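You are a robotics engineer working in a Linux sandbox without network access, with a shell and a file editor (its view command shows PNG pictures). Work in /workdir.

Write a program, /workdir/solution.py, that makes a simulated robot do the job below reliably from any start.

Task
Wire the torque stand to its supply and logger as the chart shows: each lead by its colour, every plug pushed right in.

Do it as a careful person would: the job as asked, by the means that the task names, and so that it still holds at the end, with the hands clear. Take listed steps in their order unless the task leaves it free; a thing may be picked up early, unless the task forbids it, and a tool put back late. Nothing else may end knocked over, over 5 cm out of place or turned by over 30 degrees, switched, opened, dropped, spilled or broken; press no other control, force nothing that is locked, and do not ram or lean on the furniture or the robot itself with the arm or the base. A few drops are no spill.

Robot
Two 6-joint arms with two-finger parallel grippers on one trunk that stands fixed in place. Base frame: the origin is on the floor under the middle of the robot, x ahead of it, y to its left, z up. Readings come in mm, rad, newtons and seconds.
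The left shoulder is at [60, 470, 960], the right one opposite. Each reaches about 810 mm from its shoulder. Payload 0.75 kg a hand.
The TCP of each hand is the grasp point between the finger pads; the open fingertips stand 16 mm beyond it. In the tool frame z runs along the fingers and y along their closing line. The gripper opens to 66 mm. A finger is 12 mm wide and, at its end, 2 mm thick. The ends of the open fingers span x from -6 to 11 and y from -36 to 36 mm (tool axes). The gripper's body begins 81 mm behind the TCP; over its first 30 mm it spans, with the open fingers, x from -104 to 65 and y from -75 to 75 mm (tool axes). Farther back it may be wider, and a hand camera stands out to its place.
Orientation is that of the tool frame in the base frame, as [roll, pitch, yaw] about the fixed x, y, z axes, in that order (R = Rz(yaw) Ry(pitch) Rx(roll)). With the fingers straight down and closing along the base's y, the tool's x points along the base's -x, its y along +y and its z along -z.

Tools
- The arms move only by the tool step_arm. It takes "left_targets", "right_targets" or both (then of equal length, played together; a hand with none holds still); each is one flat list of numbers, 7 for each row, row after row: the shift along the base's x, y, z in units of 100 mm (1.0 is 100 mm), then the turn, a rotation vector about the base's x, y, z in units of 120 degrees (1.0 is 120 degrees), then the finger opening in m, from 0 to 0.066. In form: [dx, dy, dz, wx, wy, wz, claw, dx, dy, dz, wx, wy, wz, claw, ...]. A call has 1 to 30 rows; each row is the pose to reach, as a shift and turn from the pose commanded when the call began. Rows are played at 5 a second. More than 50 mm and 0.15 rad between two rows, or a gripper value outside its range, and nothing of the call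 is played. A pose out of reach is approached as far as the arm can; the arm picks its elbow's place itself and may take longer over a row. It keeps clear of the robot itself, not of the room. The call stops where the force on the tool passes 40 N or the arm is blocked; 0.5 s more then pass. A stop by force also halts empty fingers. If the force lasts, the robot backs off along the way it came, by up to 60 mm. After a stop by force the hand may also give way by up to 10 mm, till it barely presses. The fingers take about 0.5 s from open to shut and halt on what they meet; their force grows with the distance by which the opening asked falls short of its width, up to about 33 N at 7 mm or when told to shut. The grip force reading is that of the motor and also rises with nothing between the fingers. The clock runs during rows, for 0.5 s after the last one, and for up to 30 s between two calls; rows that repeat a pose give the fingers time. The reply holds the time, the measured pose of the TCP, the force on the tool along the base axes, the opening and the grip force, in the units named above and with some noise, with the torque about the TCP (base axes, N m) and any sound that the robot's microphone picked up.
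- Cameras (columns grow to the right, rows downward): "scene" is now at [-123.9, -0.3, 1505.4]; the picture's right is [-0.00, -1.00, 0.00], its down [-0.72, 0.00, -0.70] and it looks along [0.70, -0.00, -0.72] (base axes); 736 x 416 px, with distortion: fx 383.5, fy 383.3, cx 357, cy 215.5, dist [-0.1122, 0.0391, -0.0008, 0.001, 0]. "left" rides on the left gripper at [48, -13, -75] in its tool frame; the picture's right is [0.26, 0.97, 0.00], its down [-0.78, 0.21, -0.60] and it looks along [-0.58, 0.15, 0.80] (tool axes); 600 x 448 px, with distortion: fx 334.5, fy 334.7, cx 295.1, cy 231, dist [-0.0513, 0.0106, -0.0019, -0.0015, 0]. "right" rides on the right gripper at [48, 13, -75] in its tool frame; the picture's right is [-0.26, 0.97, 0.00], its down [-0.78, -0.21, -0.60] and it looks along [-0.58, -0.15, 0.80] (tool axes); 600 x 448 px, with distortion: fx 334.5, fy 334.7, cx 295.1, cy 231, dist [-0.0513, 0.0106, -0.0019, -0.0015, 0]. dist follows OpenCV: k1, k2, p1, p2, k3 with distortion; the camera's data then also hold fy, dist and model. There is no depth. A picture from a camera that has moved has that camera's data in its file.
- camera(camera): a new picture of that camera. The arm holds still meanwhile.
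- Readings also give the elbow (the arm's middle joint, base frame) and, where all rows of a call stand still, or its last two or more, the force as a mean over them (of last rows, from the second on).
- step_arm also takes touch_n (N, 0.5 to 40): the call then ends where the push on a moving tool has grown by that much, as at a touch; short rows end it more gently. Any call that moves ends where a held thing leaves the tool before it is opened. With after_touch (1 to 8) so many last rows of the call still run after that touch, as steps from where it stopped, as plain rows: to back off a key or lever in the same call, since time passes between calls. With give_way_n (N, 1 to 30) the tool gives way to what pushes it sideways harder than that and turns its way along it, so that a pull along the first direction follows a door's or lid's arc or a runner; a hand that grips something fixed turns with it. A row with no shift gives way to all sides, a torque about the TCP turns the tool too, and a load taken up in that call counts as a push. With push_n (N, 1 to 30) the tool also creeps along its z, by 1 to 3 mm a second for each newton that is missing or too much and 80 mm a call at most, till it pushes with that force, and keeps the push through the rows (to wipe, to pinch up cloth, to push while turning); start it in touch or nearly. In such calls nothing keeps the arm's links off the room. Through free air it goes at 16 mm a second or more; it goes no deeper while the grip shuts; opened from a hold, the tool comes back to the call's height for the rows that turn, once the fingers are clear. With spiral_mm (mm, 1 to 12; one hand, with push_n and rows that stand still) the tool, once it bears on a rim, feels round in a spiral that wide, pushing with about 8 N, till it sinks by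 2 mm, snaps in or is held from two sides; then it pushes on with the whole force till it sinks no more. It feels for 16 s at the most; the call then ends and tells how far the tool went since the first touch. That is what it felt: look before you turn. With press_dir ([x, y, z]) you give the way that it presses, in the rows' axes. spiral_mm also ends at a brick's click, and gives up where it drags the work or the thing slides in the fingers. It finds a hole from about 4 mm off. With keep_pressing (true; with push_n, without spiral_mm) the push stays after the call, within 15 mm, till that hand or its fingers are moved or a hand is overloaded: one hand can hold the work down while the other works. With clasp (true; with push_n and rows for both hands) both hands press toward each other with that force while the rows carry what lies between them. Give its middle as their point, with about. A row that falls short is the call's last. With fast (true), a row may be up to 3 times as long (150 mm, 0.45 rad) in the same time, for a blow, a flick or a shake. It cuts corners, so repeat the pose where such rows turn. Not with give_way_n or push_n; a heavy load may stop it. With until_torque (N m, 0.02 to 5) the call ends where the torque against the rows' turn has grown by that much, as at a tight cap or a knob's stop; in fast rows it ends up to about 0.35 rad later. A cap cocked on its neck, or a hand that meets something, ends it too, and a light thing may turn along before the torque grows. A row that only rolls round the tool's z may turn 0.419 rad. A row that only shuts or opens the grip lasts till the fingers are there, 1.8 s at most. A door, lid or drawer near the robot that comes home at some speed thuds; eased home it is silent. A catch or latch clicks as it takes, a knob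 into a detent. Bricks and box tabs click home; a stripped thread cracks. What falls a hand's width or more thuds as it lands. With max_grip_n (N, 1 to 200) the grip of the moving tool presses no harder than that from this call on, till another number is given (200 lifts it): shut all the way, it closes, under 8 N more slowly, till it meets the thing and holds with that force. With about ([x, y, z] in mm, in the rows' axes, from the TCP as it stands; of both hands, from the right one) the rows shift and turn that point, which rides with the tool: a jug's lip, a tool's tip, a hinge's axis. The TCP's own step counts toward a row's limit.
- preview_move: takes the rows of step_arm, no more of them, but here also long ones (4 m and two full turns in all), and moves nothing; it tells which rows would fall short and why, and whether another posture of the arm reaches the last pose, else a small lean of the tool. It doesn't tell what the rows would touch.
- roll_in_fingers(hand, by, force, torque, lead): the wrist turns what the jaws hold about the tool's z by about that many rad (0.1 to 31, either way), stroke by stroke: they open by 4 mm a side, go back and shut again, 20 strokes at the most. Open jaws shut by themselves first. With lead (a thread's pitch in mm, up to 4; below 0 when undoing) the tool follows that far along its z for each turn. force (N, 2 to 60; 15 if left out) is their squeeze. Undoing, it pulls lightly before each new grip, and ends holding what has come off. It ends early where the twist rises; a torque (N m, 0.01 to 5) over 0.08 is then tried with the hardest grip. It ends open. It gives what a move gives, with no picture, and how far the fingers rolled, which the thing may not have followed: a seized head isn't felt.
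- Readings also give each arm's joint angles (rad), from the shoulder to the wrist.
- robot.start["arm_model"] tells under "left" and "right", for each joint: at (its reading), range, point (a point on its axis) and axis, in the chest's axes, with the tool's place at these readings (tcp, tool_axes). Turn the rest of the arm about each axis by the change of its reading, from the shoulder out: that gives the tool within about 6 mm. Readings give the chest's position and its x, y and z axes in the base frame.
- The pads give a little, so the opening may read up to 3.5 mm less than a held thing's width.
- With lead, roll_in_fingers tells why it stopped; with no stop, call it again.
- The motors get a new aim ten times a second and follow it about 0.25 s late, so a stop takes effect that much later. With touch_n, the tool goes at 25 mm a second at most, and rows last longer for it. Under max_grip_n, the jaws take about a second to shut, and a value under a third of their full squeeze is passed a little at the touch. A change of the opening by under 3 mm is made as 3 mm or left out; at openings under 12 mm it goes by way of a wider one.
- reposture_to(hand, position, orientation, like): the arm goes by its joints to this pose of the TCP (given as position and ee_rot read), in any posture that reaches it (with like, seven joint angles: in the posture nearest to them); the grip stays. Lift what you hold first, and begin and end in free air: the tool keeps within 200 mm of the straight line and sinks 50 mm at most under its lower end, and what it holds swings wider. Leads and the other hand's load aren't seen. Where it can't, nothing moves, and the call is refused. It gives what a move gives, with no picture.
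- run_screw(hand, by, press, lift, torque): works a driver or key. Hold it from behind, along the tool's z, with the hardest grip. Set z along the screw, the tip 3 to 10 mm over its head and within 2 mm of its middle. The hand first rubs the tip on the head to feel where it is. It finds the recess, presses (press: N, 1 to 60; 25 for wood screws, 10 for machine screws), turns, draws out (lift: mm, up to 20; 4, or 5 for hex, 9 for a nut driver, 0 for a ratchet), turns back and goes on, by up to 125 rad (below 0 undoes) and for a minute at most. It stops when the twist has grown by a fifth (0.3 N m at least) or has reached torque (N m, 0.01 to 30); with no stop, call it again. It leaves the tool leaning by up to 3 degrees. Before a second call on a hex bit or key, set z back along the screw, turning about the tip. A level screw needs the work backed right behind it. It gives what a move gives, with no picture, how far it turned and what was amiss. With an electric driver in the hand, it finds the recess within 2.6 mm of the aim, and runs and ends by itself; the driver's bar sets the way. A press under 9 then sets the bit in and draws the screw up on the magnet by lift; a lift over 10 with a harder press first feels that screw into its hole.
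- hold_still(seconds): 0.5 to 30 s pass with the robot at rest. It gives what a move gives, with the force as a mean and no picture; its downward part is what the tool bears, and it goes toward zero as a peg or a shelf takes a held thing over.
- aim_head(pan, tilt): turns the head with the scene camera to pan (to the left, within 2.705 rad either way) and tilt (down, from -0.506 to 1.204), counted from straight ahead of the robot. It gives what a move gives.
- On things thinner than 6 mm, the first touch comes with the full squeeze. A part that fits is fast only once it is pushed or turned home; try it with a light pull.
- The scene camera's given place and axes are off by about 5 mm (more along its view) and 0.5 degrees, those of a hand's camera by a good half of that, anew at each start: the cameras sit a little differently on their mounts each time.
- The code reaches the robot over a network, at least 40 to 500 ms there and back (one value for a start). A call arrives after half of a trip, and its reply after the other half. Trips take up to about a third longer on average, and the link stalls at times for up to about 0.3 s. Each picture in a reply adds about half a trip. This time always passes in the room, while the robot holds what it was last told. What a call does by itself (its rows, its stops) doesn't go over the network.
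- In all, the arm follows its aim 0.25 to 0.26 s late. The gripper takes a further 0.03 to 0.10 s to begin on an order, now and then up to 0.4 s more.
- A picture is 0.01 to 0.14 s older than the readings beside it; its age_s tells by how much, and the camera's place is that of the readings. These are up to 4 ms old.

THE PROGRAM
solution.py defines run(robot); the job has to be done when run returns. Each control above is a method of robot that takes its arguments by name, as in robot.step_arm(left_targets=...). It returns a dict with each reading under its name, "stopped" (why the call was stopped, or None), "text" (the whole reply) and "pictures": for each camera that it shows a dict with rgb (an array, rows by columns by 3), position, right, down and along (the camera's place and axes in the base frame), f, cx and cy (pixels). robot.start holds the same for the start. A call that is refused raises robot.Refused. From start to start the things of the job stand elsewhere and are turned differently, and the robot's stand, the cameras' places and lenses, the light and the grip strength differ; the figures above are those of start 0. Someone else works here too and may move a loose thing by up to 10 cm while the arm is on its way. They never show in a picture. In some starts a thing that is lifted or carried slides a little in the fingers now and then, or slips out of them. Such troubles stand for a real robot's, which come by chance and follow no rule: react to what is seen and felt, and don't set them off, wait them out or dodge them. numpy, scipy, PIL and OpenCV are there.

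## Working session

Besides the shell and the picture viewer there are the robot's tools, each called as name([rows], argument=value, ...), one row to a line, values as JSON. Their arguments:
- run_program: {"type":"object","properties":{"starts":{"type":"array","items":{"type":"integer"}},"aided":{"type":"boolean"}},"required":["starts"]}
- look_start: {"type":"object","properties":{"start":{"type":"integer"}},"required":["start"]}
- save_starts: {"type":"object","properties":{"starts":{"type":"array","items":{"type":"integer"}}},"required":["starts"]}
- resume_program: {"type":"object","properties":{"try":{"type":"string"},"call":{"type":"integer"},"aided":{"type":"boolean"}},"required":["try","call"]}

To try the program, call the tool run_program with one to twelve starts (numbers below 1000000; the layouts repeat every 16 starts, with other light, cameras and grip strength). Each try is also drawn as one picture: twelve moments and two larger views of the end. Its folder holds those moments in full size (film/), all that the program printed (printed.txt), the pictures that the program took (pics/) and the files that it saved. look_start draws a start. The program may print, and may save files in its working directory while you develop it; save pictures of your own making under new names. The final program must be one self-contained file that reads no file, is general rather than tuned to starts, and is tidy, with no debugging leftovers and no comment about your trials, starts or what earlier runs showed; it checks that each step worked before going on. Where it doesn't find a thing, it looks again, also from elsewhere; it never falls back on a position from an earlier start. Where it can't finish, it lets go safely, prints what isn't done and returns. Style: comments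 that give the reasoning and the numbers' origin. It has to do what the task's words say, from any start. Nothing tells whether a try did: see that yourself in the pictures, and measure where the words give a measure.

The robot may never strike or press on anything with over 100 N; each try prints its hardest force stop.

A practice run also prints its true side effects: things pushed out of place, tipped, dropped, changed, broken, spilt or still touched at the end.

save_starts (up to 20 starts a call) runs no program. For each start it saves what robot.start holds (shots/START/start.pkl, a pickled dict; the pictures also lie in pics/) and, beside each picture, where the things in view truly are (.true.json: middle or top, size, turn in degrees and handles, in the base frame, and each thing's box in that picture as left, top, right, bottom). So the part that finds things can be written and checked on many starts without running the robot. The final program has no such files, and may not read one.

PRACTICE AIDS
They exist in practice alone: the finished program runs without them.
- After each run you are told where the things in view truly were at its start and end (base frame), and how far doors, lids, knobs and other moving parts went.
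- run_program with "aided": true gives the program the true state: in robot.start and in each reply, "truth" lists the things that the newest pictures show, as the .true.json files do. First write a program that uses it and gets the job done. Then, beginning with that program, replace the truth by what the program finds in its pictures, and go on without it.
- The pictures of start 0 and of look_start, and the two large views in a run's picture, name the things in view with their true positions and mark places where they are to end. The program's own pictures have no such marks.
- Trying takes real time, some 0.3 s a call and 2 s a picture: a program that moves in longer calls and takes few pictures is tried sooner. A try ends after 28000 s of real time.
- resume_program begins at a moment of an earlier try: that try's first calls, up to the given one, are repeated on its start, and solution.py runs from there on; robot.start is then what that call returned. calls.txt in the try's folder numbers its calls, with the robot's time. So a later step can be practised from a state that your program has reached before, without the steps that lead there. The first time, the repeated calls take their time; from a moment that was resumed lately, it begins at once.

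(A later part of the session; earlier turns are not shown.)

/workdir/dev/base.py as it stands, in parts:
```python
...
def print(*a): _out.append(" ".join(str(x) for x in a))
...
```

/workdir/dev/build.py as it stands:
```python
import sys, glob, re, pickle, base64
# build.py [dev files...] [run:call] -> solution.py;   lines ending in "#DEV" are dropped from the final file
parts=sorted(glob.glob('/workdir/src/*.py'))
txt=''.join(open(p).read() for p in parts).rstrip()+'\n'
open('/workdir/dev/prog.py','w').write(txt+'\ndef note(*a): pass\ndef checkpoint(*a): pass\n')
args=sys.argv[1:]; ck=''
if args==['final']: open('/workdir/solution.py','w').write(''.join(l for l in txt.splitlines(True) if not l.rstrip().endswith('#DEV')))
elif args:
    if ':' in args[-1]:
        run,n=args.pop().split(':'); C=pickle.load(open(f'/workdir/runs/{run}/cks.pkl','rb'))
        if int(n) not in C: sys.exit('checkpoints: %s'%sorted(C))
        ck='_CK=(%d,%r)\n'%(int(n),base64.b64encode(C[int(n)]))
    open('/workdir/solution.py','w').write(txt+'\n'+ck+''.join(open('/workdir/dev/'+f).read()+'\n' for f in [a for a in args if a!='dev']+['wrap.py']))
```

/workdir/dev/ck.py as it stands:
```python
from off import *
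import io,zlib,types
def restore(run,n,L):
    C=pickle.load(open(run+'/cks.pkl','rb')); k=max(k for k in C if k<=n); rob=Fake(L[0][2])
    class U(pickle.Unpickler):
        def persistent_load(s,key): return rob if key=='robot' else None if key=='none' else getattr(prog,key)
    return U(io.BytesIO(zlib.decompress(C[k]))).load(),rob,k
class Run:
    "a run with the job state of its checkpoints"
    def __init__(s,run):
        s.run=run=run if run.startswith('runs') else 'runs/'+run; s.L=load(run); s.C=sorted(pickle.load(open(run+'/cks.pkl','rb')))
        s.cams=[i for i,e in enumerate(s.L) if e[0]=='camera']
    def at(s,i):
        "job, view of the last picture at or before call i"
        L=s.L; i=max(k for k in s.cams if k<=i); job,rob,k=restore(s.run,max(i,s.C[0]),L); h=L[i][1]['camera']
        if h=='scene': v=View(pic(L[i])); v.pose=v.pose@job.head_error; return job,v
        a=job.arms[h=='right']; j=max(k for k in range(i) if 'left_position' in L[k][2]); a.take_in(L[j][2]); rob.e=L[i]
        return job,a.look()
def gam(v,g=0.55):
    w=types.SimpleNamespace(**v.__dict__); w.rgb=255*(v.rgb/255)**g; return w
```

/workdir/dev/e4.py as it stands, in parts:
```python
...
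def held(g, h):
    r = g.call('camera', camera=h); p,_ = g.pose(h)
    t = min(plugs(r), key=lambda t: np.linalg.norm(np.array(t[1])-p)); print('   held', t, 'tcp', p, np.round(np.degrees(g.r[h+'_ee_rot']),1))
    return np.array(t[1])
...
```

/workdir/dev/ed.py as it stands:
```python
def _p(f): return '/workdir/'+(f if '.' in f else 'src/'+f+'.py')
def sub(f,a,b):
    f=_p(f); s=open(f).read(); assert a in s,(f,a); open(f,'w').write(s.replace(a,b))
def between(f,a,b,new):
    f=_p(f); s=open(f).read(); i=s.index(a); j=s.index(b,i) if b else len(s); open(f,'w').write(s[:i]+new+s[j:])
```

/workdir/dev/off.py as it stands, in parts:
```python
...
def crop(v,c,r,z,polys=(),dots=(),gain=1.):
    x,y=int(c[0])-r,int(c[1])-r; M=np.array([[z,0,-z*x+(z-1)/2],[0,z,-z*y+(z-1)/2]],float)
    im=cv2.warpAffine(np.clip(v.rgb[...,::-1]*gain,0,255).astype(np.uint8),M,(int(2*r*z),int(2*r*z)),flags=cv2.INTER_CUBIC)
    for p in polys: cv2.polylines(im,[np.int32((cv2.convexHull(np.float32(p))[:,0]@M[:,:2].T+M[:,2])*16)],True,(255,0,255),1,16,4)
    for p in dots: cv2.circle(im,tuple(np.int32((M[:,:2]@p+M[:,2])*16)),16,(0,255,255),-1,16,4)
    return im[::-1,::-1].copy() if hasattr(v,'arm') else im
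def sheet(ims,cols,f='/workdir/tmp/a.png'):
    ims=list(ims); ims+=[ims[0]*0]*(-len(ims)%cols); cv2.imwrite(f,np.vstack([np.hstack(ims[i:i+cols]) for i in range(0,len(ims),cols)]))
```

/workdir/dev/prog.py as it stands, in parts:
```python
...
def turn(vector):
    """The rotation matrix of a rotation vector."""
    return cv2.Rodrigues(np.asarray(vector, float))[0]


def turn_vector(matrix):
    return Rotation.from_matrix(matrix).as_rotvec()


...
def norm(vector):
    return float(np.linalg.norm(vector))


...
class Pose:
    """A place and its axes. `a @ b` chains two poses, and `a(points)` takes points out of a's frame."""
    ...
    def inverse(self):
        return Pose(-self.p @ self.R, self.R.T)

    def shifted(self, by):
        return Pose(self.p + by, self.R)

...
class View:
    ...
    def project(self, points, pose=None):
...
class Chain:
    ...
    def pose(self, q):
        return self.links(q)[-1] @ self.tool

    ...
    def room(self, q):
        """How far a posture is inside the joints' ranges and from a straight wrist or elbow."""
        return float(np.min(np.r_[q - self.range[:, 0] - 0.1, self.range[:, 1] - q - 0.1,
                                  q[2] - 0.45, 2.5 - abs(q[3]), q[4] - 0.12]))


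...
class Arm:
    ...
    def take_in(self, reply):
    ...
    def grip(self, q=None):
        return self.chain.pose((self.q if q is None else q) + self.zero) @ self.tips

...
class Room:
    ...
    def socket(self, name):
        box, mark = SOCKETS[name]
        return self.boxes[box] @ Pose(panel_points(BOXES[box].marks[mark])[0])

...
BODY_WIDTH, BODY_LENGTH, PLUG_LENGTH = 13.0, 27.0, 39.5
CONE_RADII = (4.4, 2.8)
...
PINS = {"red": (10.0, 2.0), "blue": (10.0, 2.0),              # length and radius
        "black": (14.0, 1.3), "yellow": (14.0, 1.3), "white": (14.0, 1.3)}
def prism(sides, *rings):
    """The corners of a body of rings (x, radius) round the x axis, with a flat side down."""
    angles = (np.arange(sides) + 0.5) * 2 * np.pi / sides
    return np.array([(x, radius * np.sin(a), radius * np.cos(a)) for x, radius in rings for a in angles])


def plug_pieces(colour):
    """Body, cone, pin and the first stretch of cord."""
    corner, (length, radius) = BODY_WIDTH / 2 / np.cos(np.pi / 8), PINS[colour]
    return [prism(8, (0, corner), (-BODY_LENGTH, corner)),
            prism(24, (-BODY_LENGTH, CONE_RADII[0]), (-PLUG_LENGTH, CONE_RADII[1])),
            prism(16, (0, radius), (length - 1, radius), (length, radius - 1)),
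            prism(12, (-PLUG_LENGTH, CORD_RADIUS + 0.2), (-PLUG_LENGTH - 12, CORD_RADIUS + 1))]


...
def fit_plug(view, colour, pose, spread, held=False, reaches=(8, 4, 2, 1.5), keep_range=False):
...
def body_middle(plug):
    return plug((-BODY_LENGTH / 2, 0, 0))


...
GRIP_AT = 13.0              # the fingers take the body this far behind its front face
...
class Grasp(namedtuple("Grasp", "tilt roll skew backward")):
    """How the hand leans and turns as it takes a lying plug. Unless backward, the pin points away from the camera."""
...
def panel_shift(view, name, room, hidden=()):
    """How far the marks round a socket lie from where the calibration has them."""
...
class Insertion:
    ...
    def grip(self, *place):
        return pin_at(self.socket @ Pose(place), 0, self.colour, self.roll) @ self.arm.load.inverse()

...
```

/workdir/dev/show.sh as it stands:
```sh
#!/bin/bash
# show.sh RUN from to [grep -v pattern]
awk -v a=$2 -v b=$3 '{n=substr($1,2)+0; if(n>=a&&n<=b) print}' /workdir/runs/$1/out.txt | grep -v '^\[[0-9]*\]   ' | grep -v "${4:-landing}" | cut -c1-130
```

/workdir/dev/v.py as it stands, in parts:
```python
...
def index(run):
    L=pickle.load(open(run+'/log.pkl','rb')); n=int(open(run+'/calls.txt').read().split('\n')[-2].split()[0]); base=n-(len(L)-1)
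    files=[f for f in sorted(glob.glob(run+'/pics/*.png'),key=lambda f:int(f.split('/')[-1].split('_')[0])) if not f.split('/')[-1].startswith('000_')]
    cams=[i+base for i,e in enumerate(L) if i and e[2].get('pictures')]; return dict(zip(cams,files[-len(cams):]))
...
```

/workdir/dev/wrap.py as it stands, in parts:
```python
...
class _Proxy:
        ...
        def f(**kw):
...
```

View /workdir/tmp/a.png

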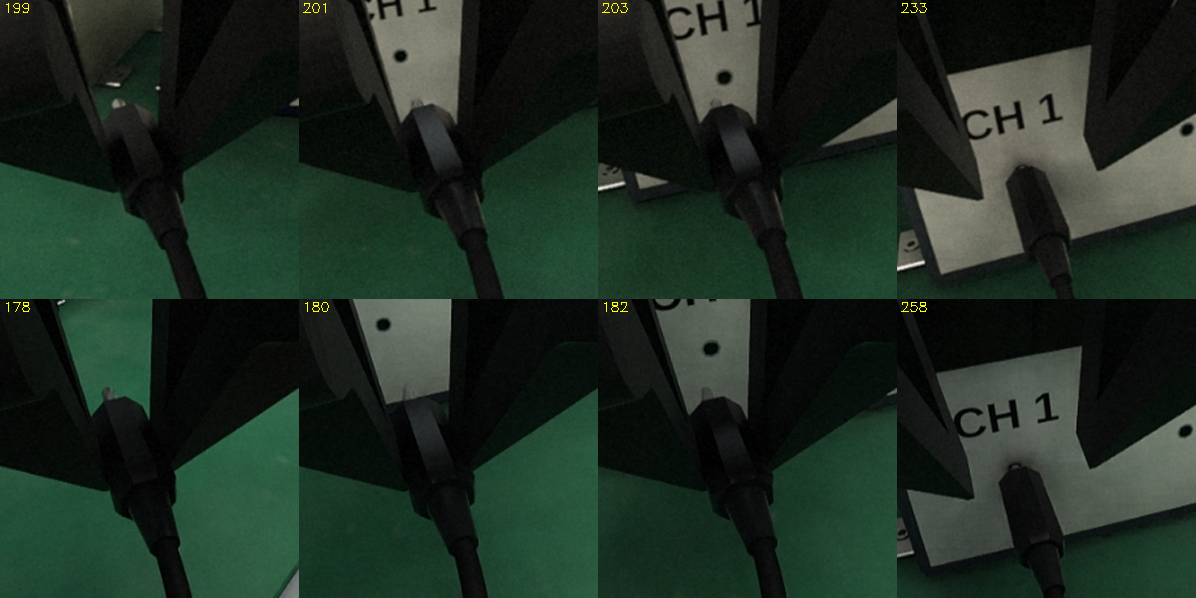

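```bash
cd /workdir; cat > dev/snaps.py <<'E'
import glob,re,sys
for d in sorted(glob.glob('/workdir/runs/%s_start*'%sys.argv[1])):
    try: L=open(d+'/out.txt').read().split('\n')
    except: continue
    o=[];name=''
    for i,l in enumerate(L):
        w=l.split()
        if len(w)>4 and w[1]=='==' and w[2] not in('lay','fetch'): name=w[3][0]+''.join(x for x in w[5:7] if x[0]!='[')[:4]
        if 'snap' in l:
            m=[x for x in L[i+1:i+3] if ' press ' in x]
            if m: f=re.findall(r'\[([^\]]*)\]',m[0]); o.append('%s:%s/%.0f'%(name,m[0].split()[2],-float(f[2].split()[0])))
    print(d[14:],' '.join(o))
E
python3 dev/snaps.py '02[4-8]'; dev/show.sh 028_start5 238 332 "step\|load\|marks" | cut -c1-90 | sed 's/  */ /g' | awk 'NR%2==0 || /snap|seat|behind/'
```

```text
024_start10 lMON:23/25 rCH1:23/20 rCH2:20/18 rSPEE:20/17 rTORQ:26/19 rCH3:20/15 lOUT1:17/14 lOUT2:17/16 lBRAK:23/21 lMOTO:20/18
024_start2 lOUT1:20/18 lMOTO:23/19 rCH3:23/23 lTORQ:20/17 lBRAK:26/24 lOUT2:23/19 lMON:35/33 rCH1:17/14 rCH2:23/18 rSPEE:26/21
024_start3 rTORQ:29/24 rCH3:23/24 lMON:26/25 rCH1:23/20 lOUT1:23/19 lOUT2:26/23 lBRAK:17/20 lMOTO:17/17 rCH2:29/22
024_start7 lBRAK:17/12 lOUT2:20/19 lMON:17/18 rCH3:23/22 rTORQ:17/16 rCH2:17/16 rSPEE:29/23 lOUT1:20/13 lMOTO:17/18
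024_start9 rTORQ:32/28 rCH3:20/17 lOUT1:29/23 lMON:26/19 rSPEE:26/23 rCH2:23/17 rCH1:20/18 lMOTO:23/19 lBRAK:20/23 lOUT2:17/13
025_start1 
025_start3 
026_start1 rCH1:26/23 lMON:26/22 lBRAK:17/14 lOUT2:17/17 rSPEE:26/27 rCH2:23/19 lOUT1:14/13 lMOTO:17/13 rCH3:20/15 rTORQ:23/23
026_start3 lMON:26/22 rCH1:23/25 lOUT2:23/23 lBRAK:20/19 rSPEE:23/26 rCH2:23/20 lOUT1:26/20 lMOTO:14/16 rCH3:20/16 rTORQ:26/26
027_start10 lMON:29/25 rCH1:23/18 lBRAK:23/20 lOUT2:29/32 rSPEE:20/18 rCH2:23/21 lOUT1:20/14 lMOTO:20/15 rCH3:26/19 rTORQ:20/19
027_start12 rCH1:29/22 lMON:26/25 lBRAK:23/28 rSPEE:20/17 rCH2:20/17 lOUT1:26/25 lMOTO:29/23 rCH3:23/18 rTORQ:20/16 rTORQ:14/13
027_start15 lMON:26/20 rCH1:20/17 lBRAK:20/25 lOUT2:20/19 rSPEE:23/26 rCH2:23/23 lOUT1:26/22 rCH3:23/19 rTORQ:20/21
027_start2 lMON:23/25 rCH1:17/14 lBRAK:26/27 lOUT2:17/16 rSPEE:20/21 rCH2:20/18 lOUT1:26/21 lMOTO:20/23
027_start5 lMON:17/18 rCH1:29/22 lBRAK:14/15 lOUT2:23/19 rSPEE:20/20 rCH2:23/16 lOUT1:17/16 rCH3:20/15 rTORQ:20/17
027_start7 lMON:20/17 rCH1:26/22 lBRAK:17/14 lOUT2:17/16 rSPEE:32/23 rCH2:17/13 lOUT1:17/15 lMOTO:17/18 rCH3:29/28 rTORQ:29/24
028_start11 lMON:23/22 rCH1:35/34 lBRAK:23/21 lOUT2:26/24 rSPEE:20/22 rCH2:29/26 lMOTO:20/18 lOUT1:26/22 rTORQ:26/23 rCH3:29/26
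028_start15 lMON:23/20 rCH1:20/18 lBRAK:17/16 lOUT2:17/13 rSPEE:20/18 rCH2:23/20 lMOTO:23/20 lOUT1:23/22 rTORQ:20/21 rCH3:20/14
028_start2 lMON:32/21 rCH1:20/16 lBRAK:20/19 lOUT2:29/26 rSPEE:35/22 rCH2:32/24 lMOTO:17/15 lOUT1:23/16 lTORQ:23/25 rCH3:23/18
028_start5 lMON:23/25 rCH1:29/30 lBRAK:20/20 lOUT2:23/20 rSPEE:20/16 rCH2:20/16 lMOTO:26/24 lOUT1:20/14 rTORQ:23/20 rCH3:23/16
[242] press 7 [ 0.73 0.45 -0.97] [-9.09 -1.29 -0.27] 11.80
[244] press 14 [ 3.86 -0.49 -1.83] [-10.63 1.57 -3.5 ] 11.80
[246] press 20 [ 7.13 0.13 -1.34] [-20.24 -0.14 -1.56] 11.80
[248] press 26 [ 7.33 0.13 -1.43] [-27.17 0.3 0.34] 11.80
[250] press 32 [ 7.64 0.22 -1.53] [-35.1 -2.52 0.51] 11.80
[252] press 32 [ 7.64 0.22 -1.43] [-35.1 -2.29 0.56] 11.80
[254] press 32 [ 7.74 0.22 -1.32] [-35.4 -2.15 0.57] 11.80
[258] seat LOGGER CH 1 7.59 0.80
[261] behind 5.70
[263] press 14 [6.91 0.14 0.6 ] [-20.95 -3.02 9.27] 5.00
[265] press 20 [7.11 0.3 0.76] [-28.31 -3.22 8.68] 4.80
[267] press 26 [7.31 0.02 0.9 ] [-33.22 -1.54 8.99] 4.60
[269] press 29 [7.41 0.41 1.1 ] [-32.87 -1.57 8.71] 4.50
[271] press 32 [7.5 0.58 0.91] [-36.74 -1.1 9.22] 4.50
[273] press 32 [7.51 0.68 0.97] [-36.67 -1. 9.46] 4.50
[277] seat LOGGER CH 1 7.61 0.84
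[280] behind 5.90
[281] press 11 [ 6.48 0.14 -0.2 ] [-11.71 0.11 2.81] 5.90
[283] press 17 [ 6.58 0.24 -0.3 ] [-19.08 0.1 3.29] 5.90
[285] press 23 [ 6.48 0.46 -0.4 ] [-26.75 -1.01 3.14] 5.90
[287] press 29 [ 6.57 0.49 -0.5 ] [-30.85 2.7 2.97] 5.90
[289] press 35 [ 6.57 0.64 -0.5 ] [-34.99 0.59 2.24] 5.90
[291] press 35 [ 6.67 0.64 -0.5 ] [-34.88 0.7 2.58] 5.90
[296] seat LOGGER CH 1 6.97 0.88
[300] seat LOGGER CH 1 6.74 0.79
[303] behind 6.10
[304] press 11 [7.04 0.19 0.1 ] [-15.58 -1.26 2.31] 6.10
[306] press 17 [ 8.06 -0.32 0.42] [-20.83 -1.95 1.82] 6.00
[308] press 23 [ 8.36 -0.47 0.36] [-27.65 -0.55 2.29] 6.00
[310] press 29 [ 8.46 -0.06 0.51] [-30.79 0.4 3.78] 6.00
[312] press 32 [8.56 0.24 0.56] [-36.14 -1.46 3.07] 6.00
[314] press 32 [8.56 0.24 0.56] [-35.98 -1.16 3.01] 6.00
[319] seat LOGGER CH 1 5.52 0.79
[322] behind 6.60
[323] press 11 [ 8.57 -0.15 0.09] [-14.69 -1.45 0.68] 6.60
[325] press 17 [ 8.76 0.02 -0.25] [-20.84 -0.56 2.12] 6.60
[327] press 23 [ 9.58 -0.11 0.26] [-26.59 -1.07 3.99] 6.60
[329] TEXT heard: snap
[330] STOPPED stopped in row 3 (right hand): the force on the tool passed its limit at 40 
```

```bash
cd /workdir; cat > dev/slids.py <<'E'
import glob,re,sys
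for d in sorted(glob.glob('/workdir/runs/%s_start*'%sys.argv[1])):
    try: L=open(d+'/out.txt').read().split('\n')
    except: continue
    cur=None; R=[]
    for l in L:
        w=l.split()
        if len(w)<2: continue
        if w[1]=='==': cur=dict(c=w[2][:3]+w[3][0],at=w[0],s=[],m=0,r=[],h=None,sh=[]); R.append(cur)
        if not cur: continue
        v=[[float(x) for x in g.split()] for g in re.findall(r'\[([^\]]*)\]',l)[1:]] if w[1] in('slid?','press','load') else None
        if w[1]=='slid?': last='%s>%s'%(w[2],w[3])
        if w[1]=='load': cur['sh'].append(l.split(']')[-1].split()[0])
        if 'SLID' in l: cur['s'].append('%s %s dx%.1f dz%.1f p%.1f'%(w[0],last,v[0][0],v[0][2],v[1][1]))
        if w[1]=='MISS': cur['m']+=1
        if w[1]=='RANGE': cur['r'].append(w[2])
        if w[1]=='press' and v[0][0]>5 and not cur['h']: cur['h']=v[0][1:]
    for c in R:
        if c['s'] or c['m']: print(d[14:].replace('start',''),c['at'],c['c'],'; '.join(c['s']),'| m',c['m'],'R',*c['r'],'hole',c['h'],'sh',*c['sh'][:3])
E
python3 dev/slids.py '02[6-8]'
```

```text
026_1 [263] blul [279] 0.51>0.92 dx-2.2 dz-0.2 p6.9 | m 0 R 0.96 hole [0.47, -0.33] sh 0.59 0.68 0.92
026_1 [376] yelr [388] 0.48>0.67 dx-1.6 dz-0.2 p6.3 | m 0 R -0.11 hole [0.16, -0.31] sh 0.55 0.67 0.70
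027_10 [251] blul  | m 6 R 3.06 0.85 hole [-1.41, 3.85] sh 0.60 0.59 0.58
027_10 [391] yelr  | m 2 R 0.28 hole [-1.08, 0.45] sh 0.73 0.74 0.87
027_12 [138] blar [152] 0.20>0.34 dx2.7 dz-2.4 p5.0 | m 0 R 0.46 hole [-0.29, -0.14] sh 0.33 0.34 0.49
027_12 [309] blul  | m 2 R 2.17 hole [-1.57, 2.99] sh 0.70 0.80 0.75
027_12 [519] redl [530] 0.43>0.90 dx8.6 dz-0.1 p4.4 | m 0 R -1.18 hole [-0.32, -0.73] sh 0.90 0.94 0.94
027_15 [124] blal [139] 0.24>0.46 dx3.1 dz-2.5 p4.0 | m 0 R 1.38 hole [0.64, -0.96] sh 0.36 0.46 0.55
027_15 [485] whir [498] 0.57>0.95 dx10.1 dz0.4 p0.7 | m 0 R -0.42 hole [-0.63, 1.74] sh 0.95 0.54 0.51
027_2 [542] whir [552] 0.36>0.70 dx2.1 dz-3.1 p-8.3 | m 1 R -0.36 hole [-1.38, 1.93] sh 0.70 0.79 0.69
027_5 [483] whir [494] 0.54>0.90 dx5.4 dz-0.1 p1.9; [496] 0.26>0.67 dx-0.2 dz6.9 p-40.0 | m 0 R hole None sh 0.90 0.67
027_7 [184] blar [194] 0.20>0.38 dx1.9 dz-2.2 p2.5 | m 0 R 2.13 hole [-1.13, -0.79] sh 0.38 0.49 0.47
027_7 [268] blul [278] 0.45>0.64 dx-1.2 dz-0.4 p7.8 | m 0 R 0.69 hole [-0.18, -0.1] sh 0.64 0.66 0.72
027_7 [307] yelr [322] 0.51>0.97 dx-3.1 dz0.2 p8.6 | m 0 R 0.38 hole [-0.63, -0.34] sh 0.62 0.57 0.97
027_7 [533] whir [547] 0.46>0.93 dx0.8 dz2.1 p-19.9 | m 6 R -0.14 -0.24 hole [-1.19, 0.31] sh 0.72 0.93 0.93
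028_11 [189] blar [199] 0.21>0.36 dx-0.2 dz-0.0 p4.6 | m 0 R -0.32 hole [-0.21, -1.35] sh 0.36 0.36 0.36
028_15 [124] blal [138] 0.25>0.42 dx3.0 dz-2.5 p5.2 | m 0 R 1.27 hole [1.06, -0.95] sh 0.37 0.42 0.53
028_2 [125] blal [137] 0.28>0.47 dx3.3 dz-2.5 p4.3 | m 0 R 2.28 hole [0.66, -1.53] sh 0.37 0.47 0.54
028_2 [318] yelr  | m 4 R -0.22 hole [-0.04, -1.76] sh 0.86 0.93 0.92
028_2 [475] redl [489] 0.53>0.89 dx5.6 dz-0.0 p-1.0 | m 0 R hole None sh 0.89
028_2 [561] whil  | m 9 R 1.00 0.01 hole [-0.28, 3.61] sh 0.68 0.76 0.69
028_5 [168] blar [182] 0.33>0.48 dx-0.1 dz-2.7 p6.3 | m 5 R 0.11 0.34 hole [-0.06, -1.41] sh 0.30 0.31 0.48
```

```bash
cd /workdir; cat dev/off.py | head -50; cat > dev/b1.py <<'E'
from ck import *
import glob,re
# collect all pictures of held plugs with the nominal load and where the hole turned out to be
out=[]
for d in sorted(glob.glob('runs/0%s_start*'%sys.argv[1])):
    R=Run(d); cur=None
    for l in open(d+'/out.txt'):
        w=l.split()
        if len(w)<2: continue
        if w[1]=='==': cur=dict(run=d[5:].replace('start',''),c=w[2],pics=[],h=None,at=w[0],name=' '.join(l.split('[')[1].split()[4:]))
        if w[1]=='hover': g=Grasp(*eval(l[l.index('('):]))
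        if w[1]=='load':
            i=int(w[0][1:-1]); job,v=R.at(i); v.arm.robot=None; v.arm.reply=None
            if not cur['pics']: cur['load']=g.load; out.append(cur)
            v.rgb=np.uint8(v.rgb); cur['pics'].append((i,v))
        if w[1]=='press' and cur and cur['h'] is None and float(l.split('[')[2].split()[0])>3.5 and abs(float(l.split('[')[2].split()[1]))<3.5:
            i=int(w[0][1:-1]); job,v=R.at(i); a=v.arm; a.take_in(R.L[i][2]); s=job.room.socket(cur['name'])
            s=s.shifted(panel_shift(v,cur['name'],job.room,[(a.grip(v.q)@cur['load'])(p) for p in plug_pieces(cur['c'])[:3]]))
            cur['h']=a.grip().inverse()@s
pickle.dump(out,open('tmp/held.pkl','wb')); print(len(out))
E
python3 dev/build.py; PYTHONPATH=$PYTHONPATH:dev python3 dev/b1.py '2[6-8]'
```

```text
import sys,os; sys.path.insert(0,'/workdir/dev')
from replay import *
import prog; from prog import *
np.set_printoptions(precision=2,suppress=True,linewidth=220)
class Fake:
    def __init__(s,st): s.start=st
    def camera(s,camera): return {'pictures':{camera:pic(s.e)}}
def session(run,ncal=11,fresh=False):
    "calibrates offline; returns arms, cal, L and a function giving the view of call i"
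    L=load(run); rob=Fake(L[0][2]); A={h:Arm(rob,h) for h in ('left','right')}
    def view(i):
        h=L[i][1]['camera']
        if h=='scene': return View(pic(L[i]))
        j=max(k for k in range(i) if 'left_position' in L[k][2]); A[h].take_in(L[j][2]); rob.e=L[i]; return A[h].look()
    cams=[i for i,e in enumerate(L) if e[0]=='camera']; f=run+'/cal.pkl'
    if os.path.exists(f) and not fresh:
        boxes,values=pickle.load(open(f,'rb')); cal=Calibration(list(A.values()),Pose(*boxes)); cal.values=values
        arms,cal.room.boxes=cal.unpack(values)
        for a,(z,m) in arms.items(): a.zero,a.mount=z,m
    else:
        cal=Calibration(list(A.values()),find_row(view(cams[0])))
        for h in A:
            g=0
            for i in cams:
                if L[i][1]['camera']==h and g<ncal and 'target' not in L[i][2]: g+=bool(cal.add(view(i),45 if g<2 else 20))
        pickle.dump(((cal.first_row.p,cal.first_row.R),cal.values),open(f,'wb'))
    return A,cal,L,view
def true_pose(t): return flat_pose(*t['centre'],np.radians(t['yaw']+(-90 if t['name'][:3] in ('red','blu') else 90)))
def crop(v,c,r,z,polys=(),dots=(),gain=1.):
    x,y=int(c[0])-r,int(c[1])-r; M=np.array([[z,0,-z*x+(z-1)/2],[0,z,-z*y+(z-1)/2]],float)
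    im=cv2.warpAffine(np.clip(v.rgb[...,::-1]*gain,0,255).astype(np.uint8),M,(int(2*r*z),int(2*r*z)),flags=cv2.INTER_CUBIC)
    for p in polys: cv2.polylines(im,[np.int32((cv2.convexHull(np.float32(p))[:,0]@M[:,:2].T+M[:,2])*16)],True,(255,0,255),1,16,4)
    for p in dots: cv2.circle(im,tuple(np.int32((M[:,:2]@p+M[:,2])*16)),16,(0,255,255),-1,16,4)
    return im[::-1,::-1].copy() if hasattr(v,'arm') else im
def sheet(ims,cols,f='/workdir/tmp/a.png'):
    ims=list(ims); ims+=[ims[0]*0]*(-len(ims)%cols); cv2.imwrite(f,np.vstack([np.hstack(ims[i:i+cols]) for i in range(0,len(ims),cols)]))
130
```

```bash
cd /workdir; cat > dev/b2.py <<'E'
from ck import *
H=pickle.load(open('tmp/held.pkl','rb')); ims=[]
for c in H:
    if c['c']!='black' or len(c['pics'])<3: continue
    load=c['load']; o=[]
    for i,v in c['pics'][:3]:
        v.rgb=np.float32(v.rgb); g=v.arm.grip(v.q)
        f=fit_plug(v,'black',g@c['load'],[2.5,1.5,2.5,.03,.01,.02],held=True,keep_range=True); d=(g@c['load']).inverse()@f.pose
        o.append('%s %.2f'%(d.p.round(1),f.share))
    print(c['run'],c['at'],*o,'hole',None if c['h'] is None else c['load'].inverse()(c['h'].p)[1:].round(1))
    if len(ims)<24:
        im=crop(gam(v),v.project(body_middle(f.pose)),62,2,[v.project(f.pose(p)) for p in plug_pieces('black')[:3]]); cv2.putText(im,c['run']+c['at'],(2,12),0,.45,(0,255,255),1); ims.append(im[:,30:220])
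sheet(ims,8)
E
PYTHONPATH=$PYTHONPATH:dev python3 dev/b2.py | sed 's/  */ /g'
```

```text
026_1 [135] [ 0.1 -0.5 0.1] 0.42 [-0. -0.4 -0. ] 0.25 [-0.1 -0.4 -0. ] 0.39 hole [0.2 1. ]
026_1 [179] [-1.3 0.9 -1.6] 0.45 [-1.4 0.8 -1.6] 0.39 [-1.5 0.8 -1.6] 0.39 hole [ 0.6 -1.8]
026_3 [138] [-0.7 -0.1 -0.9] 0.39 [-0.7 -0. -0.9] 0.34 [-0.7 -0. -0.9] 0.33 hole [-0. -1.6]
026_3 [181] [ 0.2 -0.1 0.2] 0.35 [1.7 0.3 1.7] 0.32 [ 0.1 -0.1 0.1] 0.34 hole [ 0.2 -0.7]
027_10 [121] [ 0.4 -0.6 0.3] 0.33 [-0.3 0. -0.3] 0.35 [-0.2 -0. -0.3] 0.33 hole [-0.3 -1.1]
027_10 [163] [ 0.6 -0. 0.7] 0.38 [1.7 0.2 1.8] 0.37 [ 0.6 -0. 0.6] 0.34 hole [0.3 0.9]
027_12 [138] [ 0.3 1.7 -0.1] 0.31 [1.7 1.9 1.5] 0.20 [-0.2 1.5 -0.6] 0.29 hole [ 0.9 -3.6]
027_12 [182] [-1.4 -0.3 -1.8] 0.29 [-1.3 -0.4 -1.7] 0.32 [-1.4 -0.4 -1.8] 0.24 hole [-0.4 -3. ]
027_15 [124] [0.3 0.2 0.2] 0.39 [ 1.2 -0.4 1.2] 0.31 [0.2 0.2 0.2] 0.35 hole [-0. -0.2]
027_15 [168] [1.7 1.3 1.9] 0.33 [1.3 1.1 1.4] 0.27 [-0. 0.5 -0.2] 0.33 hole [ 0.1 -1.3]
027_2 [125] [ 0.5 -0.1 0.5] 0.38 [ 0.5 -0.2 0.5] 0.31 [ 0.4 -0. 0.4] 0.37 hole [-0.4 0.1]
027_2 [191] [-0.3 0.2 -0.4] 0.31 [-0.3 0.3 -0.4] 0.29 [-0.3 0.2 -0.4] 0.34 hole [ 0.4 -0.3]
027_5 [123] [-0.4 -1.4 -0.7] 0.36 [-0.6 -1.2 -0.9] 0.34 [-0.8 -1.2 -1.1] 0.32 hole [-0.2 -2.8]
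027_5 [168] [-0.2 0.4 -0.3] 0.30 [0.3 0.5 0.3] 0.24 [-0.1 0.2 -0.2] 0.37 hole [-0.2 1. ]
027_7 [123] [-0.4 0.2 -0.4] 0.40 [-0.4 0.3 -0.5] 0.34 [-0.4 0.2 -0.5] 0.40 hole [-0.3 -0.1]
027_7 [184] [-0.2 0.5 -0.4] 0.28 [-1.6 -0.4 -1.9] 0.38 [-1.6 -0.3 -1.9] 0.33 hole [ 0. -2.]
028_11 [127] [-0.2 0.1 -0.3] 0.48 [-0.3 0.2 -0.4] 0.39 [-0.3 0.1 -0.4] 0.39 hole [-0.2 0.4]
028_11 [189] [0.3 0.5 0.2] 0.22 [0.2 0.7 0. ] 0.32 [0.2 0.4 0.1] 0.32 hole [0.7 0.2]
028_15 [124] [ 0.5 -0.1 0.5] 0.38 [ 0.8 -0.4 0.7] 0.20 [ 0.5 -0.1 0.5] 0.34 hole [-0.5 -0.9]
028_15 [167] [1.3 1.2 1.4] 0.21 [-0.4 0.1 -0.7] 0.30 [-0.4 0.4 -0.7] 0.34 hole [-0.4 -1.9]
028_2 [125] [ 0.3 -0.1 0.3] 0.38 [ 0.3 -0. 0.3] 0.29 [ 0.3 -0. 0.2] 0.39 hole [-0.3 -0.1]
028_2 [190] [0.2 0.1 0.3] 0.25 [0.2 0.2 0.2] 0.27 [0.2 0.3 0.2] 0.33 hole [ 0.5 -0.6]
028_5 [123] [-0. -1.3 -0.4] 0.34 [ 0.8 -1.5 0.5] 0.29 [-1. -0.9 -1.3] 0.30 hole [-0.4 -4.3]
028_5 [168] [0.4 0.5 0.4] 0.31 [1.9 0.4 2. ] 0.30 [0.5 0.4 0.4] 0.34 hole [0.4 0.2]
```

View /workdir/tmp/a.png

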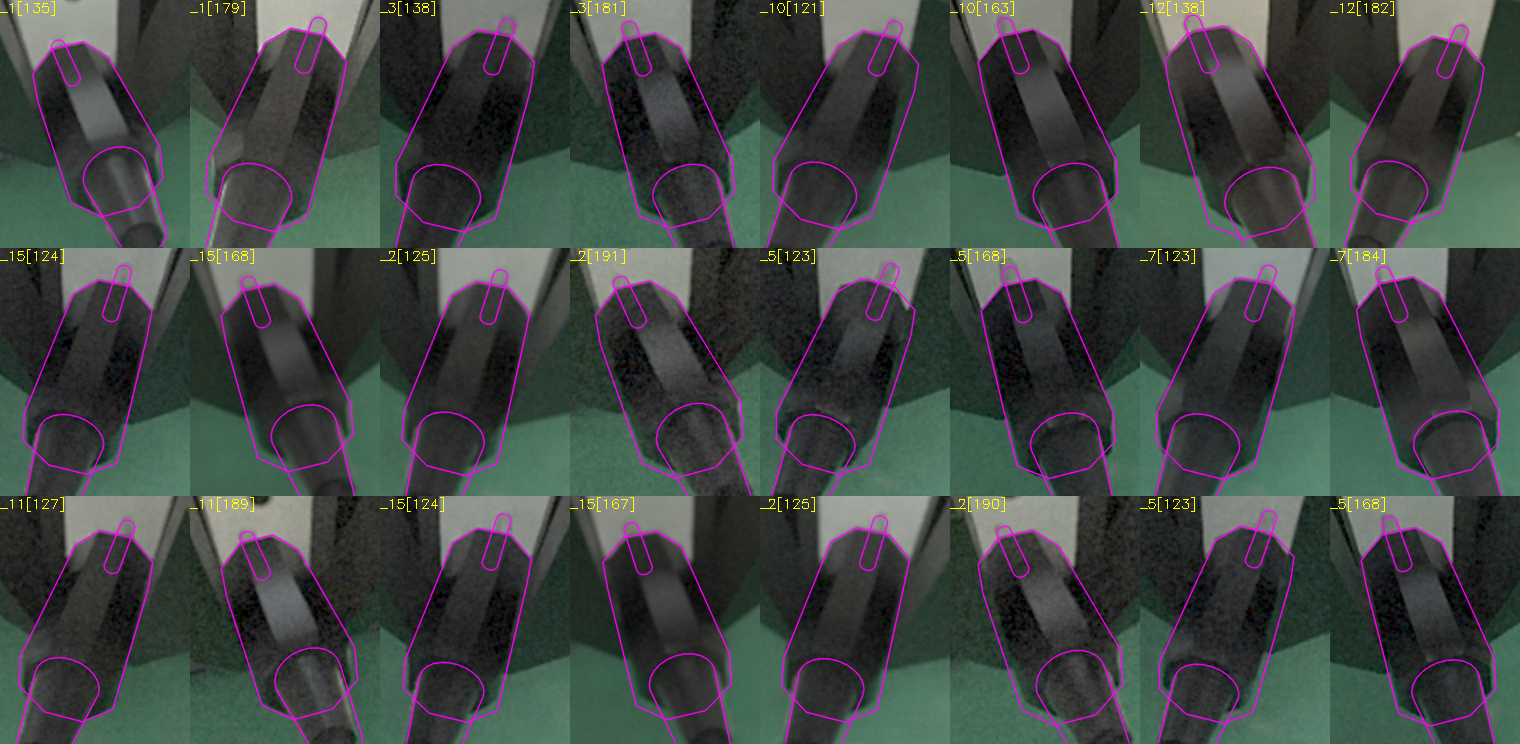

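```bash
cd /workdir; cat > dev/b3.py <<'E'
from ck import *
H=pickle.load(open('tmp/held.pkl','rb'))
orig=prog.plug_pieces
def mk(a,b,c):
    def pp(colour):
        P=orig(colour); k=BODY_WIDTH/2/np.cos(np.pi/8)
        P[0]=prism(8,(0,k-a),(-BODY_LENGTH,k-b)); P[1]=prism(24,(-BODY_LENGTH,CONE_RADII[0]-c),(-PLUG_LENGTH,CONE_RADII[1]-c)); return P
    return pp
B=[c for c in H if c['c']=='black' and len(c['pics'])>=3]
for c in B:
    for i,v in c['pics']: v.rgb=np.float32(v.rgb)
for par in eval(sys.argv[1]):
    prog.plug_pieces=mk(*par); S=[];T=[];E=[]
    for c in B:
        t=[]
        for i,v in c['pics'][:3]:
            g=v.arm.grip(v.q); f=fit_plug(v,'black',g@c['load'],[2.5,1.5,2.5,.03,.01,.02],held=True,keep_range=True); d=(g@c['load']).inverse()@f.pose
            S.append(f.share); t.append(d(14*X)-14*X)
        T.append(t); E.append(c['load'].inverse()(c['h'].p)[1:]-t[2][1:])
    T=np.array(T);E=np.array(E); print(par,'share %.3f min %.2f'%(np.mean(S),np.percentile(S,5)),'scatter',np.sqrt(((T-T[:,2:])[:,:2]**2).mean((0,1))),'hole',E.mean(0),E.std(0))
E
PYTHONPATH=$PYTHONPATH:dev python3 dev/b3.py '[(0,0,0),(0,.3,.3),(0,.5,.3),(0,.7,.3),(0,.5,.15),(0,.5,.5),(.3,.3,.3),(.5,.5,.3),(.2,.6,.35)]'
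```

```text
(0, 0, 0) share 0.331 min 0.23 scatter [0.74 0.48 0.79] hole [-0.06 -0.55] [0.46 1.04]
(0, 0.3, 0.3) share 0.416 min 0.32 scatter [0.28 0.24 0.33] hole [-0.08 -0.55] [0.48 1.06]
(0, 0.5, 0.3) share 0.421 min 0.30 scatter [0.23 0.24 0.26] hole [-0.08 -0.56] [0.47 1.08]
(0, 0.7, 0.3) share 0.424 min 0.30 scatter [0.22 0.21 0.27] hole [-0.06 -0.54] [0.46 1.03]
(0, 0.5, 0.15) share 0.393 min 0.28 scatter [0.46 0.3  0.52] hole [-0.04 -0.54] [0.41 1.04]
(0, 0.5, 0.5) share 0.384 min 0.27 scatter [0.2  0.18 0.25] hole [-0.11 -0.56] [0.44 1.02]
(0.3, 0.3, 0.3) share 0.434 min 0.33 scatter [0.25 0.18 0.29] hole [-0.09 -0.78] [0.48 1.01]
(0.5, 0.5, 0.3) share 0.424 min 0.30 scatter [0.19 0.19 0.22] hole [-0.1  -0.94] [0.52 1.  ]
(0.2, 0.6, 0.35) share 0.425 min 0.30 scatter [0.18 0.18 0.22] hole [-0.08 -0.71] [0.47 1.01]
```

```bash
cd /workdir/dev; cat > /tmp/e.py <<'E'
from ed import *
sub('70_plugs','''    return [prism(8, (0, corner), (-BODY_LENGTH, corner)),
            prism(24, (-BODY_LENGTH, CONE_RADII[0]), (-PLUG_LENGTH, CONE_RADII[1])),
''','''    thinner = 0.3 * (colour == "black")         # as it looks against the mat
    return [prism(8, (0, corner), (-BODY_LENGTH, corner - thinner)),
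            prism(24, (-BODY_LENGTH, CONE_RADII[0] - thinner), (-PLUG_LENGTH, CONE_RADII[1] - thinner)),
''')
E
PYTHONPATH=$PYTHONPATH:. python3 /tmp/e.py; cd ..; python3 dev/build.py
python3 - <<'E'
s=open('/workdir/dev/b1.py').read()
s=s.replace("        if w[1]=='press' and","""        if w[1]=='RANGE' and 'touch' not in cur:
            i=int(w[0][1:-1]); job,v=R.at(i); a=v.arm; a.take_in(R.L[i][2]); cur['touch']=a.grip().inverse()@job.room.socket(cur['name'])
        if w[1]=='press' and""")
open('/workdir/dev/b1.py','w').write(s)
E
PYTHONPATH=$PYTHONPATH:dev python3 dev/b1.py '2[6-8]'
cat > dev/b4.py <<'E'
from ck import *
H=[c for c in pickle.load(open('tmp/held.pkl','rb')) if len(c['pics'])>=3 and c['h'] is not None and 'touch' in c and c['run']+c['at']!='027_2[591]']
def sight(v,colour,load,thr,gain,zs,black):
    grip=v.arm.grip(v.q); before=grip@load
    fit = fit_plug(v, colour, before, [2.5, 1.5, 2.5, 0.03, 0.01, 0.02], held=True, keep_range=True)
    moved = norm((body_middle(fit.pose) - body_middle(before)) @ grip.R[:, ::2]); s=0
    if moved > 2 or fit.share < (black if colour == "black" else thr):
        hyp=product((0, -4, 4, -8, 8), (0, 0.2, -0.2, 0.4, -0.4)) if moved>2 or fit.share<.55 else [(0,0),(0,.15)]
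        slid = max((fit_plug(v, colour, before @ Pose((slide - GRIP_AT, 0, 0), turn(Y * pitch)) @ Pose(GRIP_AT * X),
                             [2.5, 1.5, zs, 0.03, 0.1, 0.02], held=True) for slide, pitch in hyp), key=lambda fit: fit.share)
        if slid.share > fit.share + gain: fit = slid; s=1
    return grip.inverse()@fit.pose if fit.share>.25 else load, fit.share, s
for par in eval(sys.argv[1]):
    res={}
    for c in H:
        load=c['load']; ss=0
        for i,v in c['pics'][:3]:
            v.rgb=np.float32(v.rgb); load,sh,s=sight(v,c['c'],load,*par); v.rgb=np.uint8(v.rgb); ss+=s
        a=v.arm; pin=PINS[c['c']][0]; err=(c['touch'].inverse()@load)(pin*X)[0]-.2
        ray=load(pin*X)-(a.tips.inverse()@a.mount).p; l2=load.shifted(-ray*err/(ray@load.R[:,0]))
        e=l2.inverse()(c['h'].p)[1:]; e0=load.inverse()(c['h'].p)[2]; p=np.degrees(turn_vector(c['load'].R.T@load.R))[1]
        res.setdefault(c['c'],[]).append([err,*e,e0,ss,p])
        if len(sys.argv)>2 and (ss or abs(err)>1.6 or abs(e[1])>1.5): print('   ',c['run'],c['at'],c['c'],ss,'sh %.2f R %.1f p %.1f'%(sh,err,p),e.round(1),round(e0,1))
    print(par)
    for k,r in res.items():
        r=np.array(r); print('  ',k,len(r),'mean',r.mean(0),'sd',r.std(0)[[0,1,2,3,5]],'slope %.2f'%np.polyfit(r[:,0],r[:,2],1)[0])
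E
time PYTHONPATH=$PYTHONPATH:dev python3 dev/b4.py '[(.55,.12,.6,.3)]' v
```

```text
130
    026_1 [263] blue 0 sh 0.66 R 1.1 p 0.4 [ 0.5 -2.8] -2.1
    026_1 [376] yellow 0 sh 0.56 R 0.7 p 0.5 [-1.1 -2.9] -2.4
    026_1 [534] white 0 sh 0.76 R -0.4 p -0.0 [0.9 2. ] 1.7
    026_3 [321] yellow 1 sh 0.93 R 0.6 p 1.2 [0.5 0.3] 0.6
    027_10 [251] blue 0 sh 0.66 R 2.0 p 0.5 [ 1.2 -3.4] -2.1
    027_10 [351] yellow 0 sh 0.67 R -1.9 p 0.2 [1.1 0.5] -0.7
    027_12 [138] black 0 sh 0.43 R -2.8 p 0.3 [-0.8 -2.2] -3.9
    027_12 [182] black 0 sh 0.43 R -2.1 p 0.4 [-0.6  0.4] -1.1
    027_12 [309] blue 0 sh 0.78 R 1.6 p 0.5 [ 1.7 -3.6] -2.6
    027_12 [519] red 1 sh 0.93 R 1.6 p 2.3 [-0.1  0.8] 1.7
    027_15 [168] black 0 sh 0.36 R -2.3 p 0.4 [-0.3  0.3] -1.0
    027_15 [209] blue 1 sh 0.82 R 1.6 p 1.2 [-0.1  0.1] 1.1
    027_15 [485] white 1 sh 0.54 R -0.1 p 0.7 [ 0.2 -0.5] -0.5
    027_2 [412] yellow 0 sh 0.70 R -1.8 p 0.6 [-0.2 -0.8] -1.9
    027_2 [497] red 0 sh 0.69 R -1.6 p 0.5 [ 0.6 -1. ] -2.3
    027_2 [542] white 1 sh 0.67 R -0.3 p -9.4 [ 1.3 -2.3] -2.6
    027_5 [123] black 0 sh 0.51 R -1.7 p 0.2 [ 1.  -0.5] -1.8
    027_5 [168] black 0 sh 0.54 R -1.0 p -0.1 [-0.3  1.8] 1.1
    027_5 [210] blue 1 sh 0.89 R 1.4 p 1.8 [-0.1  0.6] 1.4
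    027_7 [268] blue 1 sh 0.75 R 1.0 p 8.2 [0.  0.4] 0.8
    027_7 [307] yellow 1 sh 0.98 R 0.3 p 9.0 [0.6 0.3] 0.5
    027_7 [450] red 1 sh 0.91 R 1.4 p -0.6 [-0.2 -0.3] 0.9
    027_7 [533] white 1 sh 0.95 R -0.1 p -16.5 [ 1.3 -0.1] -0.2
    028_11 [127] black 1 sh 0.45 R -2.1 p 2.2 [-0.5  1.3] 0.0
    028_11 [482] red 0 sh 0.68 R -2.0 p 0.4 [ 0.3 -0.7] -2.0
    028_11 [632] white 1 sh 0.67 R -1.1 p -1.1 [-0.1 -2.1] -2.9
    028_15 [124] black 0 sh 0.42 R -2.0 p 0.4 [-0.8  0.1] -1.3
    028_15 [167] black 0 sh 0.37 R -2.7 p 0.3 [-0.3  0.5] -1.1
    028_2 [190] black 0 sh 0.35 R -2.0 p 0.6 [0.4 0.5] -0.6
    028_2 [561] white 0 sh 0.63 R -0.6 p 0.2 [ 0.8 -4.7] -5.1
    028_5 [123] black 0 sh 0.36 R -2.9 p 0.4 [-0.  -0.9] -2.9
    028_5 [561] red 1 sh 0.91 R 0.8 p 2.8 [-0.3  0.2] 0.6
(0.55, 0.12, 0.6, 0.3)
   black 24 mean [-1.34 -0.13  0.27 -0.58  0.04  0.34] sd [0.95 0.47 0.73 1.1  0.43] slope 0.24
   blue 24 mean [ 0.48  0.17 -0.24  0.06  0.12  1.09] sd [0.72 0.53 1.25 1.08 1.56] slope -0.88
   yellow 24 mean [-0.4   0.16  0.2  -0.04  0.08  1.03] sd [0.68 0.46 0.8  0.85 1.79] slope -0.15
   red 22 mean [ 0.13 -0.06  0.07  0.15  0.14  0.97] sd [0.84 0.3  0.55 0.99 0.71] slope 0.36
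   white 23 mean [-0.37  0.18 -0.41 -0.66  0.17 -0.7 ] sd [0.43 0.5  1.24 1.35 3.95] slope 0.67
real	0m36.021s
user	0m35.527s
sys	0m0.291s
```

```bash
cd /workdir; export PYTHONPATH=$PYTHONPATH:dev; (python3 dev/b4.py '[(.9,.12,.6,.25),(.9,.05,.6,.25)]' > /tmp/o1 &  python3 dev/b4.py '[(.9,.12,2,.25),(.9,.2,.6,.25)]' > /tmp/o2; wait); cat /tmp/o1 /tmp/o2
cat > dev/b5.py <<'E'
from ck import *
H=pickle.load(open('tmp/held.pkl','rb')); ims=[]
for c in H:
    if c['run']+c['at'] not in sys.argv[1:]: continue
    for i,v in c['pics'][1:3]:
        v.rgb=np.float32(v.rgb); g=v.arm.grip(v.q); b=g@c['load']
        f=fit_plug(v,c['c'],b,[2.5,1.5,2.5,.03,.01,.02],held=True,keep_range=True)
        im=crop(gam(v),v.project(body_middle(f.pose))-[0,15],78,2,[v.project(f.pose(p)) for p in plug_pieces(c['c'])[:3]]); cv2.putText(im,c['run']+c['at'],(52,12),0,.45,(0,255,255),1); ims.append(im[:,45:265])
        o=[]
        for sp in ([2.5,1.5,.6,.03,.1,.02],[2.5,1.5,2.5,.2,.2,.06]):
            f2=max((fit_plug(v,c['c'],b@Pose(-GRIP_AT*X,turn(Y*p))@Pose(GRIP_AT*X),sp,held=True) for p in (0,.15,-.15,.3)),key=lambda f:f.share); d=Pose(GRIP_AT*X)@b.inverse()@f2.pose@Pose(-GRIP_AT*X); o+=['%.2f'%f2.share,d.p.round(1),np.degrees(turn_vector(d.R)).round(1)]
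        print(c['run'],i,v.width,'%.2f'%f.share,*o,c['load'].inverse()(c['h'].p)[1:].round(1))
sheet(ims,6)
E
python3 dev/b5.py '027_10[251]' '027_12[309]' '028_2[561]' '028_11[632]' '026_1[376]' '028_2[318]'
```

```text
(0.9, 0.12, 0.6, 0.25)
   black 24 mean [-1.25 -0.12  0.25 -0.55  0.    0.24] sd [0.97 0.47 0.71 1.12 0.2 ] slope 0.30
   blue 24 mean [ 0.68 -0.11  0.44  0.84  0.58  2.32] sd [0.62 0.29 0.32 0.37 2.91] slope -0.23
   yellow 24 mean [-0.14  0.27  0.34  0.26  0.33  0.93] sd [0.55 0.38 0.57 0.57 2.79] slope -0.24
   red 22 mean [ 0.68 -0.26  0.42  0.86  0.68  1.25] sd [0.58 0.18 0.38 0.48 1.13] slope -0.13
   white 23 mean [-0.3   0.2  -0.06 -0.26  0.43 -0.28] sd [0.41 0.43 0.85 0.95 4.65] slope 0.22
(0.9, 0.05, 0.6, 0.25)
   black 24 mean [-1.26 -0.14  0.3  -0.49  0.08  0.47] sd [0.95 0.48 0.74 1.13 0.81] slope 0.28
   blue 24 mean [ 0.65 -0.12  0.45  0.84  1.04  2.33] sd [0.5  0.25 0.27 0.28 3.01] slope -0.30
   yellow 24 mean [0.11 0.3  0.34 0.42 0.79 0.8 ] sd [0.38 0.37 0.55 0.56 2.96] slope -0.24
   red 22 mean [ 0.82 -0.28  0.46  0.99  1.    1.27] sd [0.55 0.17 0.36 0.42 1.12] slope -0.20
   white 23 mean [-0.13  0.31  0.25  0.16  0.78  0.01] sd [0.39 0.43 1.23 1.23 4.95] slope -0.53
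(0.9, 0.12, 2, 0.25)
   black 24 mean [-1.25 -0.12  0.25 -0.55  0.    0.24] sd [0.97 0.47 0.71 1.12 0.2 ] slope 0.30
   blue 24 mean [ 0.75 -0.1   0.39  0.83  0.58  2.17] sd [0.59 0.29 0.3  0.37 2.81] slope -0.18
   yellow 24 mean [-0.03  0.28  0.34  0.32  0.42  0.85] sd [0.57 0.37 0.59 0.56 2.84] slope -0.34
   red 22 mean [ 0.86 -0.26  0.37  0.93  0.73  0.97] sd [0.5  0.2  0.35 0.47 0.79] slope -0.04
   white 23 mean [-0.15  0.22 -0.03 -0.12  0.48 -0.49] sd [0.35 0.41 1.02 1.06 5.1 ] slope 0.17
(0.9, 0.2, 0.6, 0.25)
   black 24 mean [-1.25 -0.12  0.25 -0.55  0.    0.24] sd [0.97 0.47 0.71 1.12 0.2 ] slope 0.30
   blue 24 mean [ 0.41 -0.04  0.31  0.56  0.33  2.22] sd [0.55 0.31 0.37 0.51 2.95] slope 0.03
   yellow 24 mean [-0.19  0.26  0.38  0.27  0.25  1.15] sd [0.55 0.41 0.44 0.47 2.48] slope -0.20
   red 22 mean [ 0.68 -0.27  0.45  0.89  0.55  1.26] sd [0.52 0.19 0.45 0.59 0.78] slope 0.10
   white 23 mean [-0.33  0.19 -0.11 -0.32  0.35 -0.33] sd [0.39 0.45 0.84 0.91 4.64] slope 0.06
026_1 388 12.4 0.52 0.68 [-0.3 -0.2  0.3] [0.6 8.  0.3] 0.86 [-0.1 -0.3  0.3] [14.6  7.9 -1.1] [ 0. -2.]
026_1 390 12.4 0.51 0.74 [-0.9  0.1  0.8] [ 0.6 10.   0.2] 0.92 [-0.3 -0.2  0.3] [13.   8.7 -0.8] [ 0. -2.]
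027_10 265 12.0 0.72 0.98 [-1.6  0.2 -0. ] [-0.1  9.3  0.6] 0.98 [-1.5  0.2 -0.1] [-0.5  9.2  0.6] [ 0.  -2.5]
027_10 267 12.0 0.71 0.96 [-1.7  0.2 -0.1] [0.  9.5 0.6] 0.96 [-1.8  0.2  0.1] [-0.   9.2  0.5] [ 0.  -2.5]
027_12 321 11.8 0.74 1.00 [-0.5 -0.1 -0.4] [0.1 8.9 0.2] 1.00 [-0.4 -0.  -0.6] [0.3 8.8 0.2] [ 0.  -2.5]
027_12 323 11.8 0.73 0.98 [-1.1 -0.2  0. ] [0.3 9.5 0.1] 0.99 [-1.  -0.2 -0.1] [0.7 9.5 0.1] [ 0.  -2.5]
028_11 650 11.9 0.31 0.69 [-1.1  0.9 -5.6] [-1.1 -1.4  1.1] 0.85 [ 0.2  0.5 -7.9] [ 2.5 -2.   1.2] [ 1.1 -8.1]
028_11 652 11.9 0.14 0.43 [-1.5  1.2 -0.9] [ -0.3 -10.5   1.2] 0.75 [-0.3  0.6 -7.6] [ 1.  -0.1  0.8] [ 1.1 -8.1]
028_2 331 11.8 0.93 0.93 [ 1.5 -0.3 -0.6] [ 0.3 -2.1 -0.6] 0.94 [ 1.6 -0.4 -0.8] [ 1.4 -2.3 -0.5] [-0.1  1.2]
028_2 333 11.8 0.91 0.92 [ 1.2 -0.2 -0.4] [-0.1 -1.4 -0.5] 0.93 [ 1.2 -0.2 -0.4] [-0.2 -1.2 -0.6] [-0.1  1.2]
028_2 573 12.0 0.67 1.00 [ 1.1  0.1 -2.3] [0.5 7.8 0.2] 1.00 [ 0.8  0.1 -2. ] [2.6 8.  0.2] [ 0.1 -4.8]
028_2 575 12.0 0.63 0.74 [ 0.6  0.  -2.1] [0.5 9.4 0.3] 0.76 [ 0.8  0.1 -2.1] [2.2 8.2 0.1] [ 0.1 -4.8]
```

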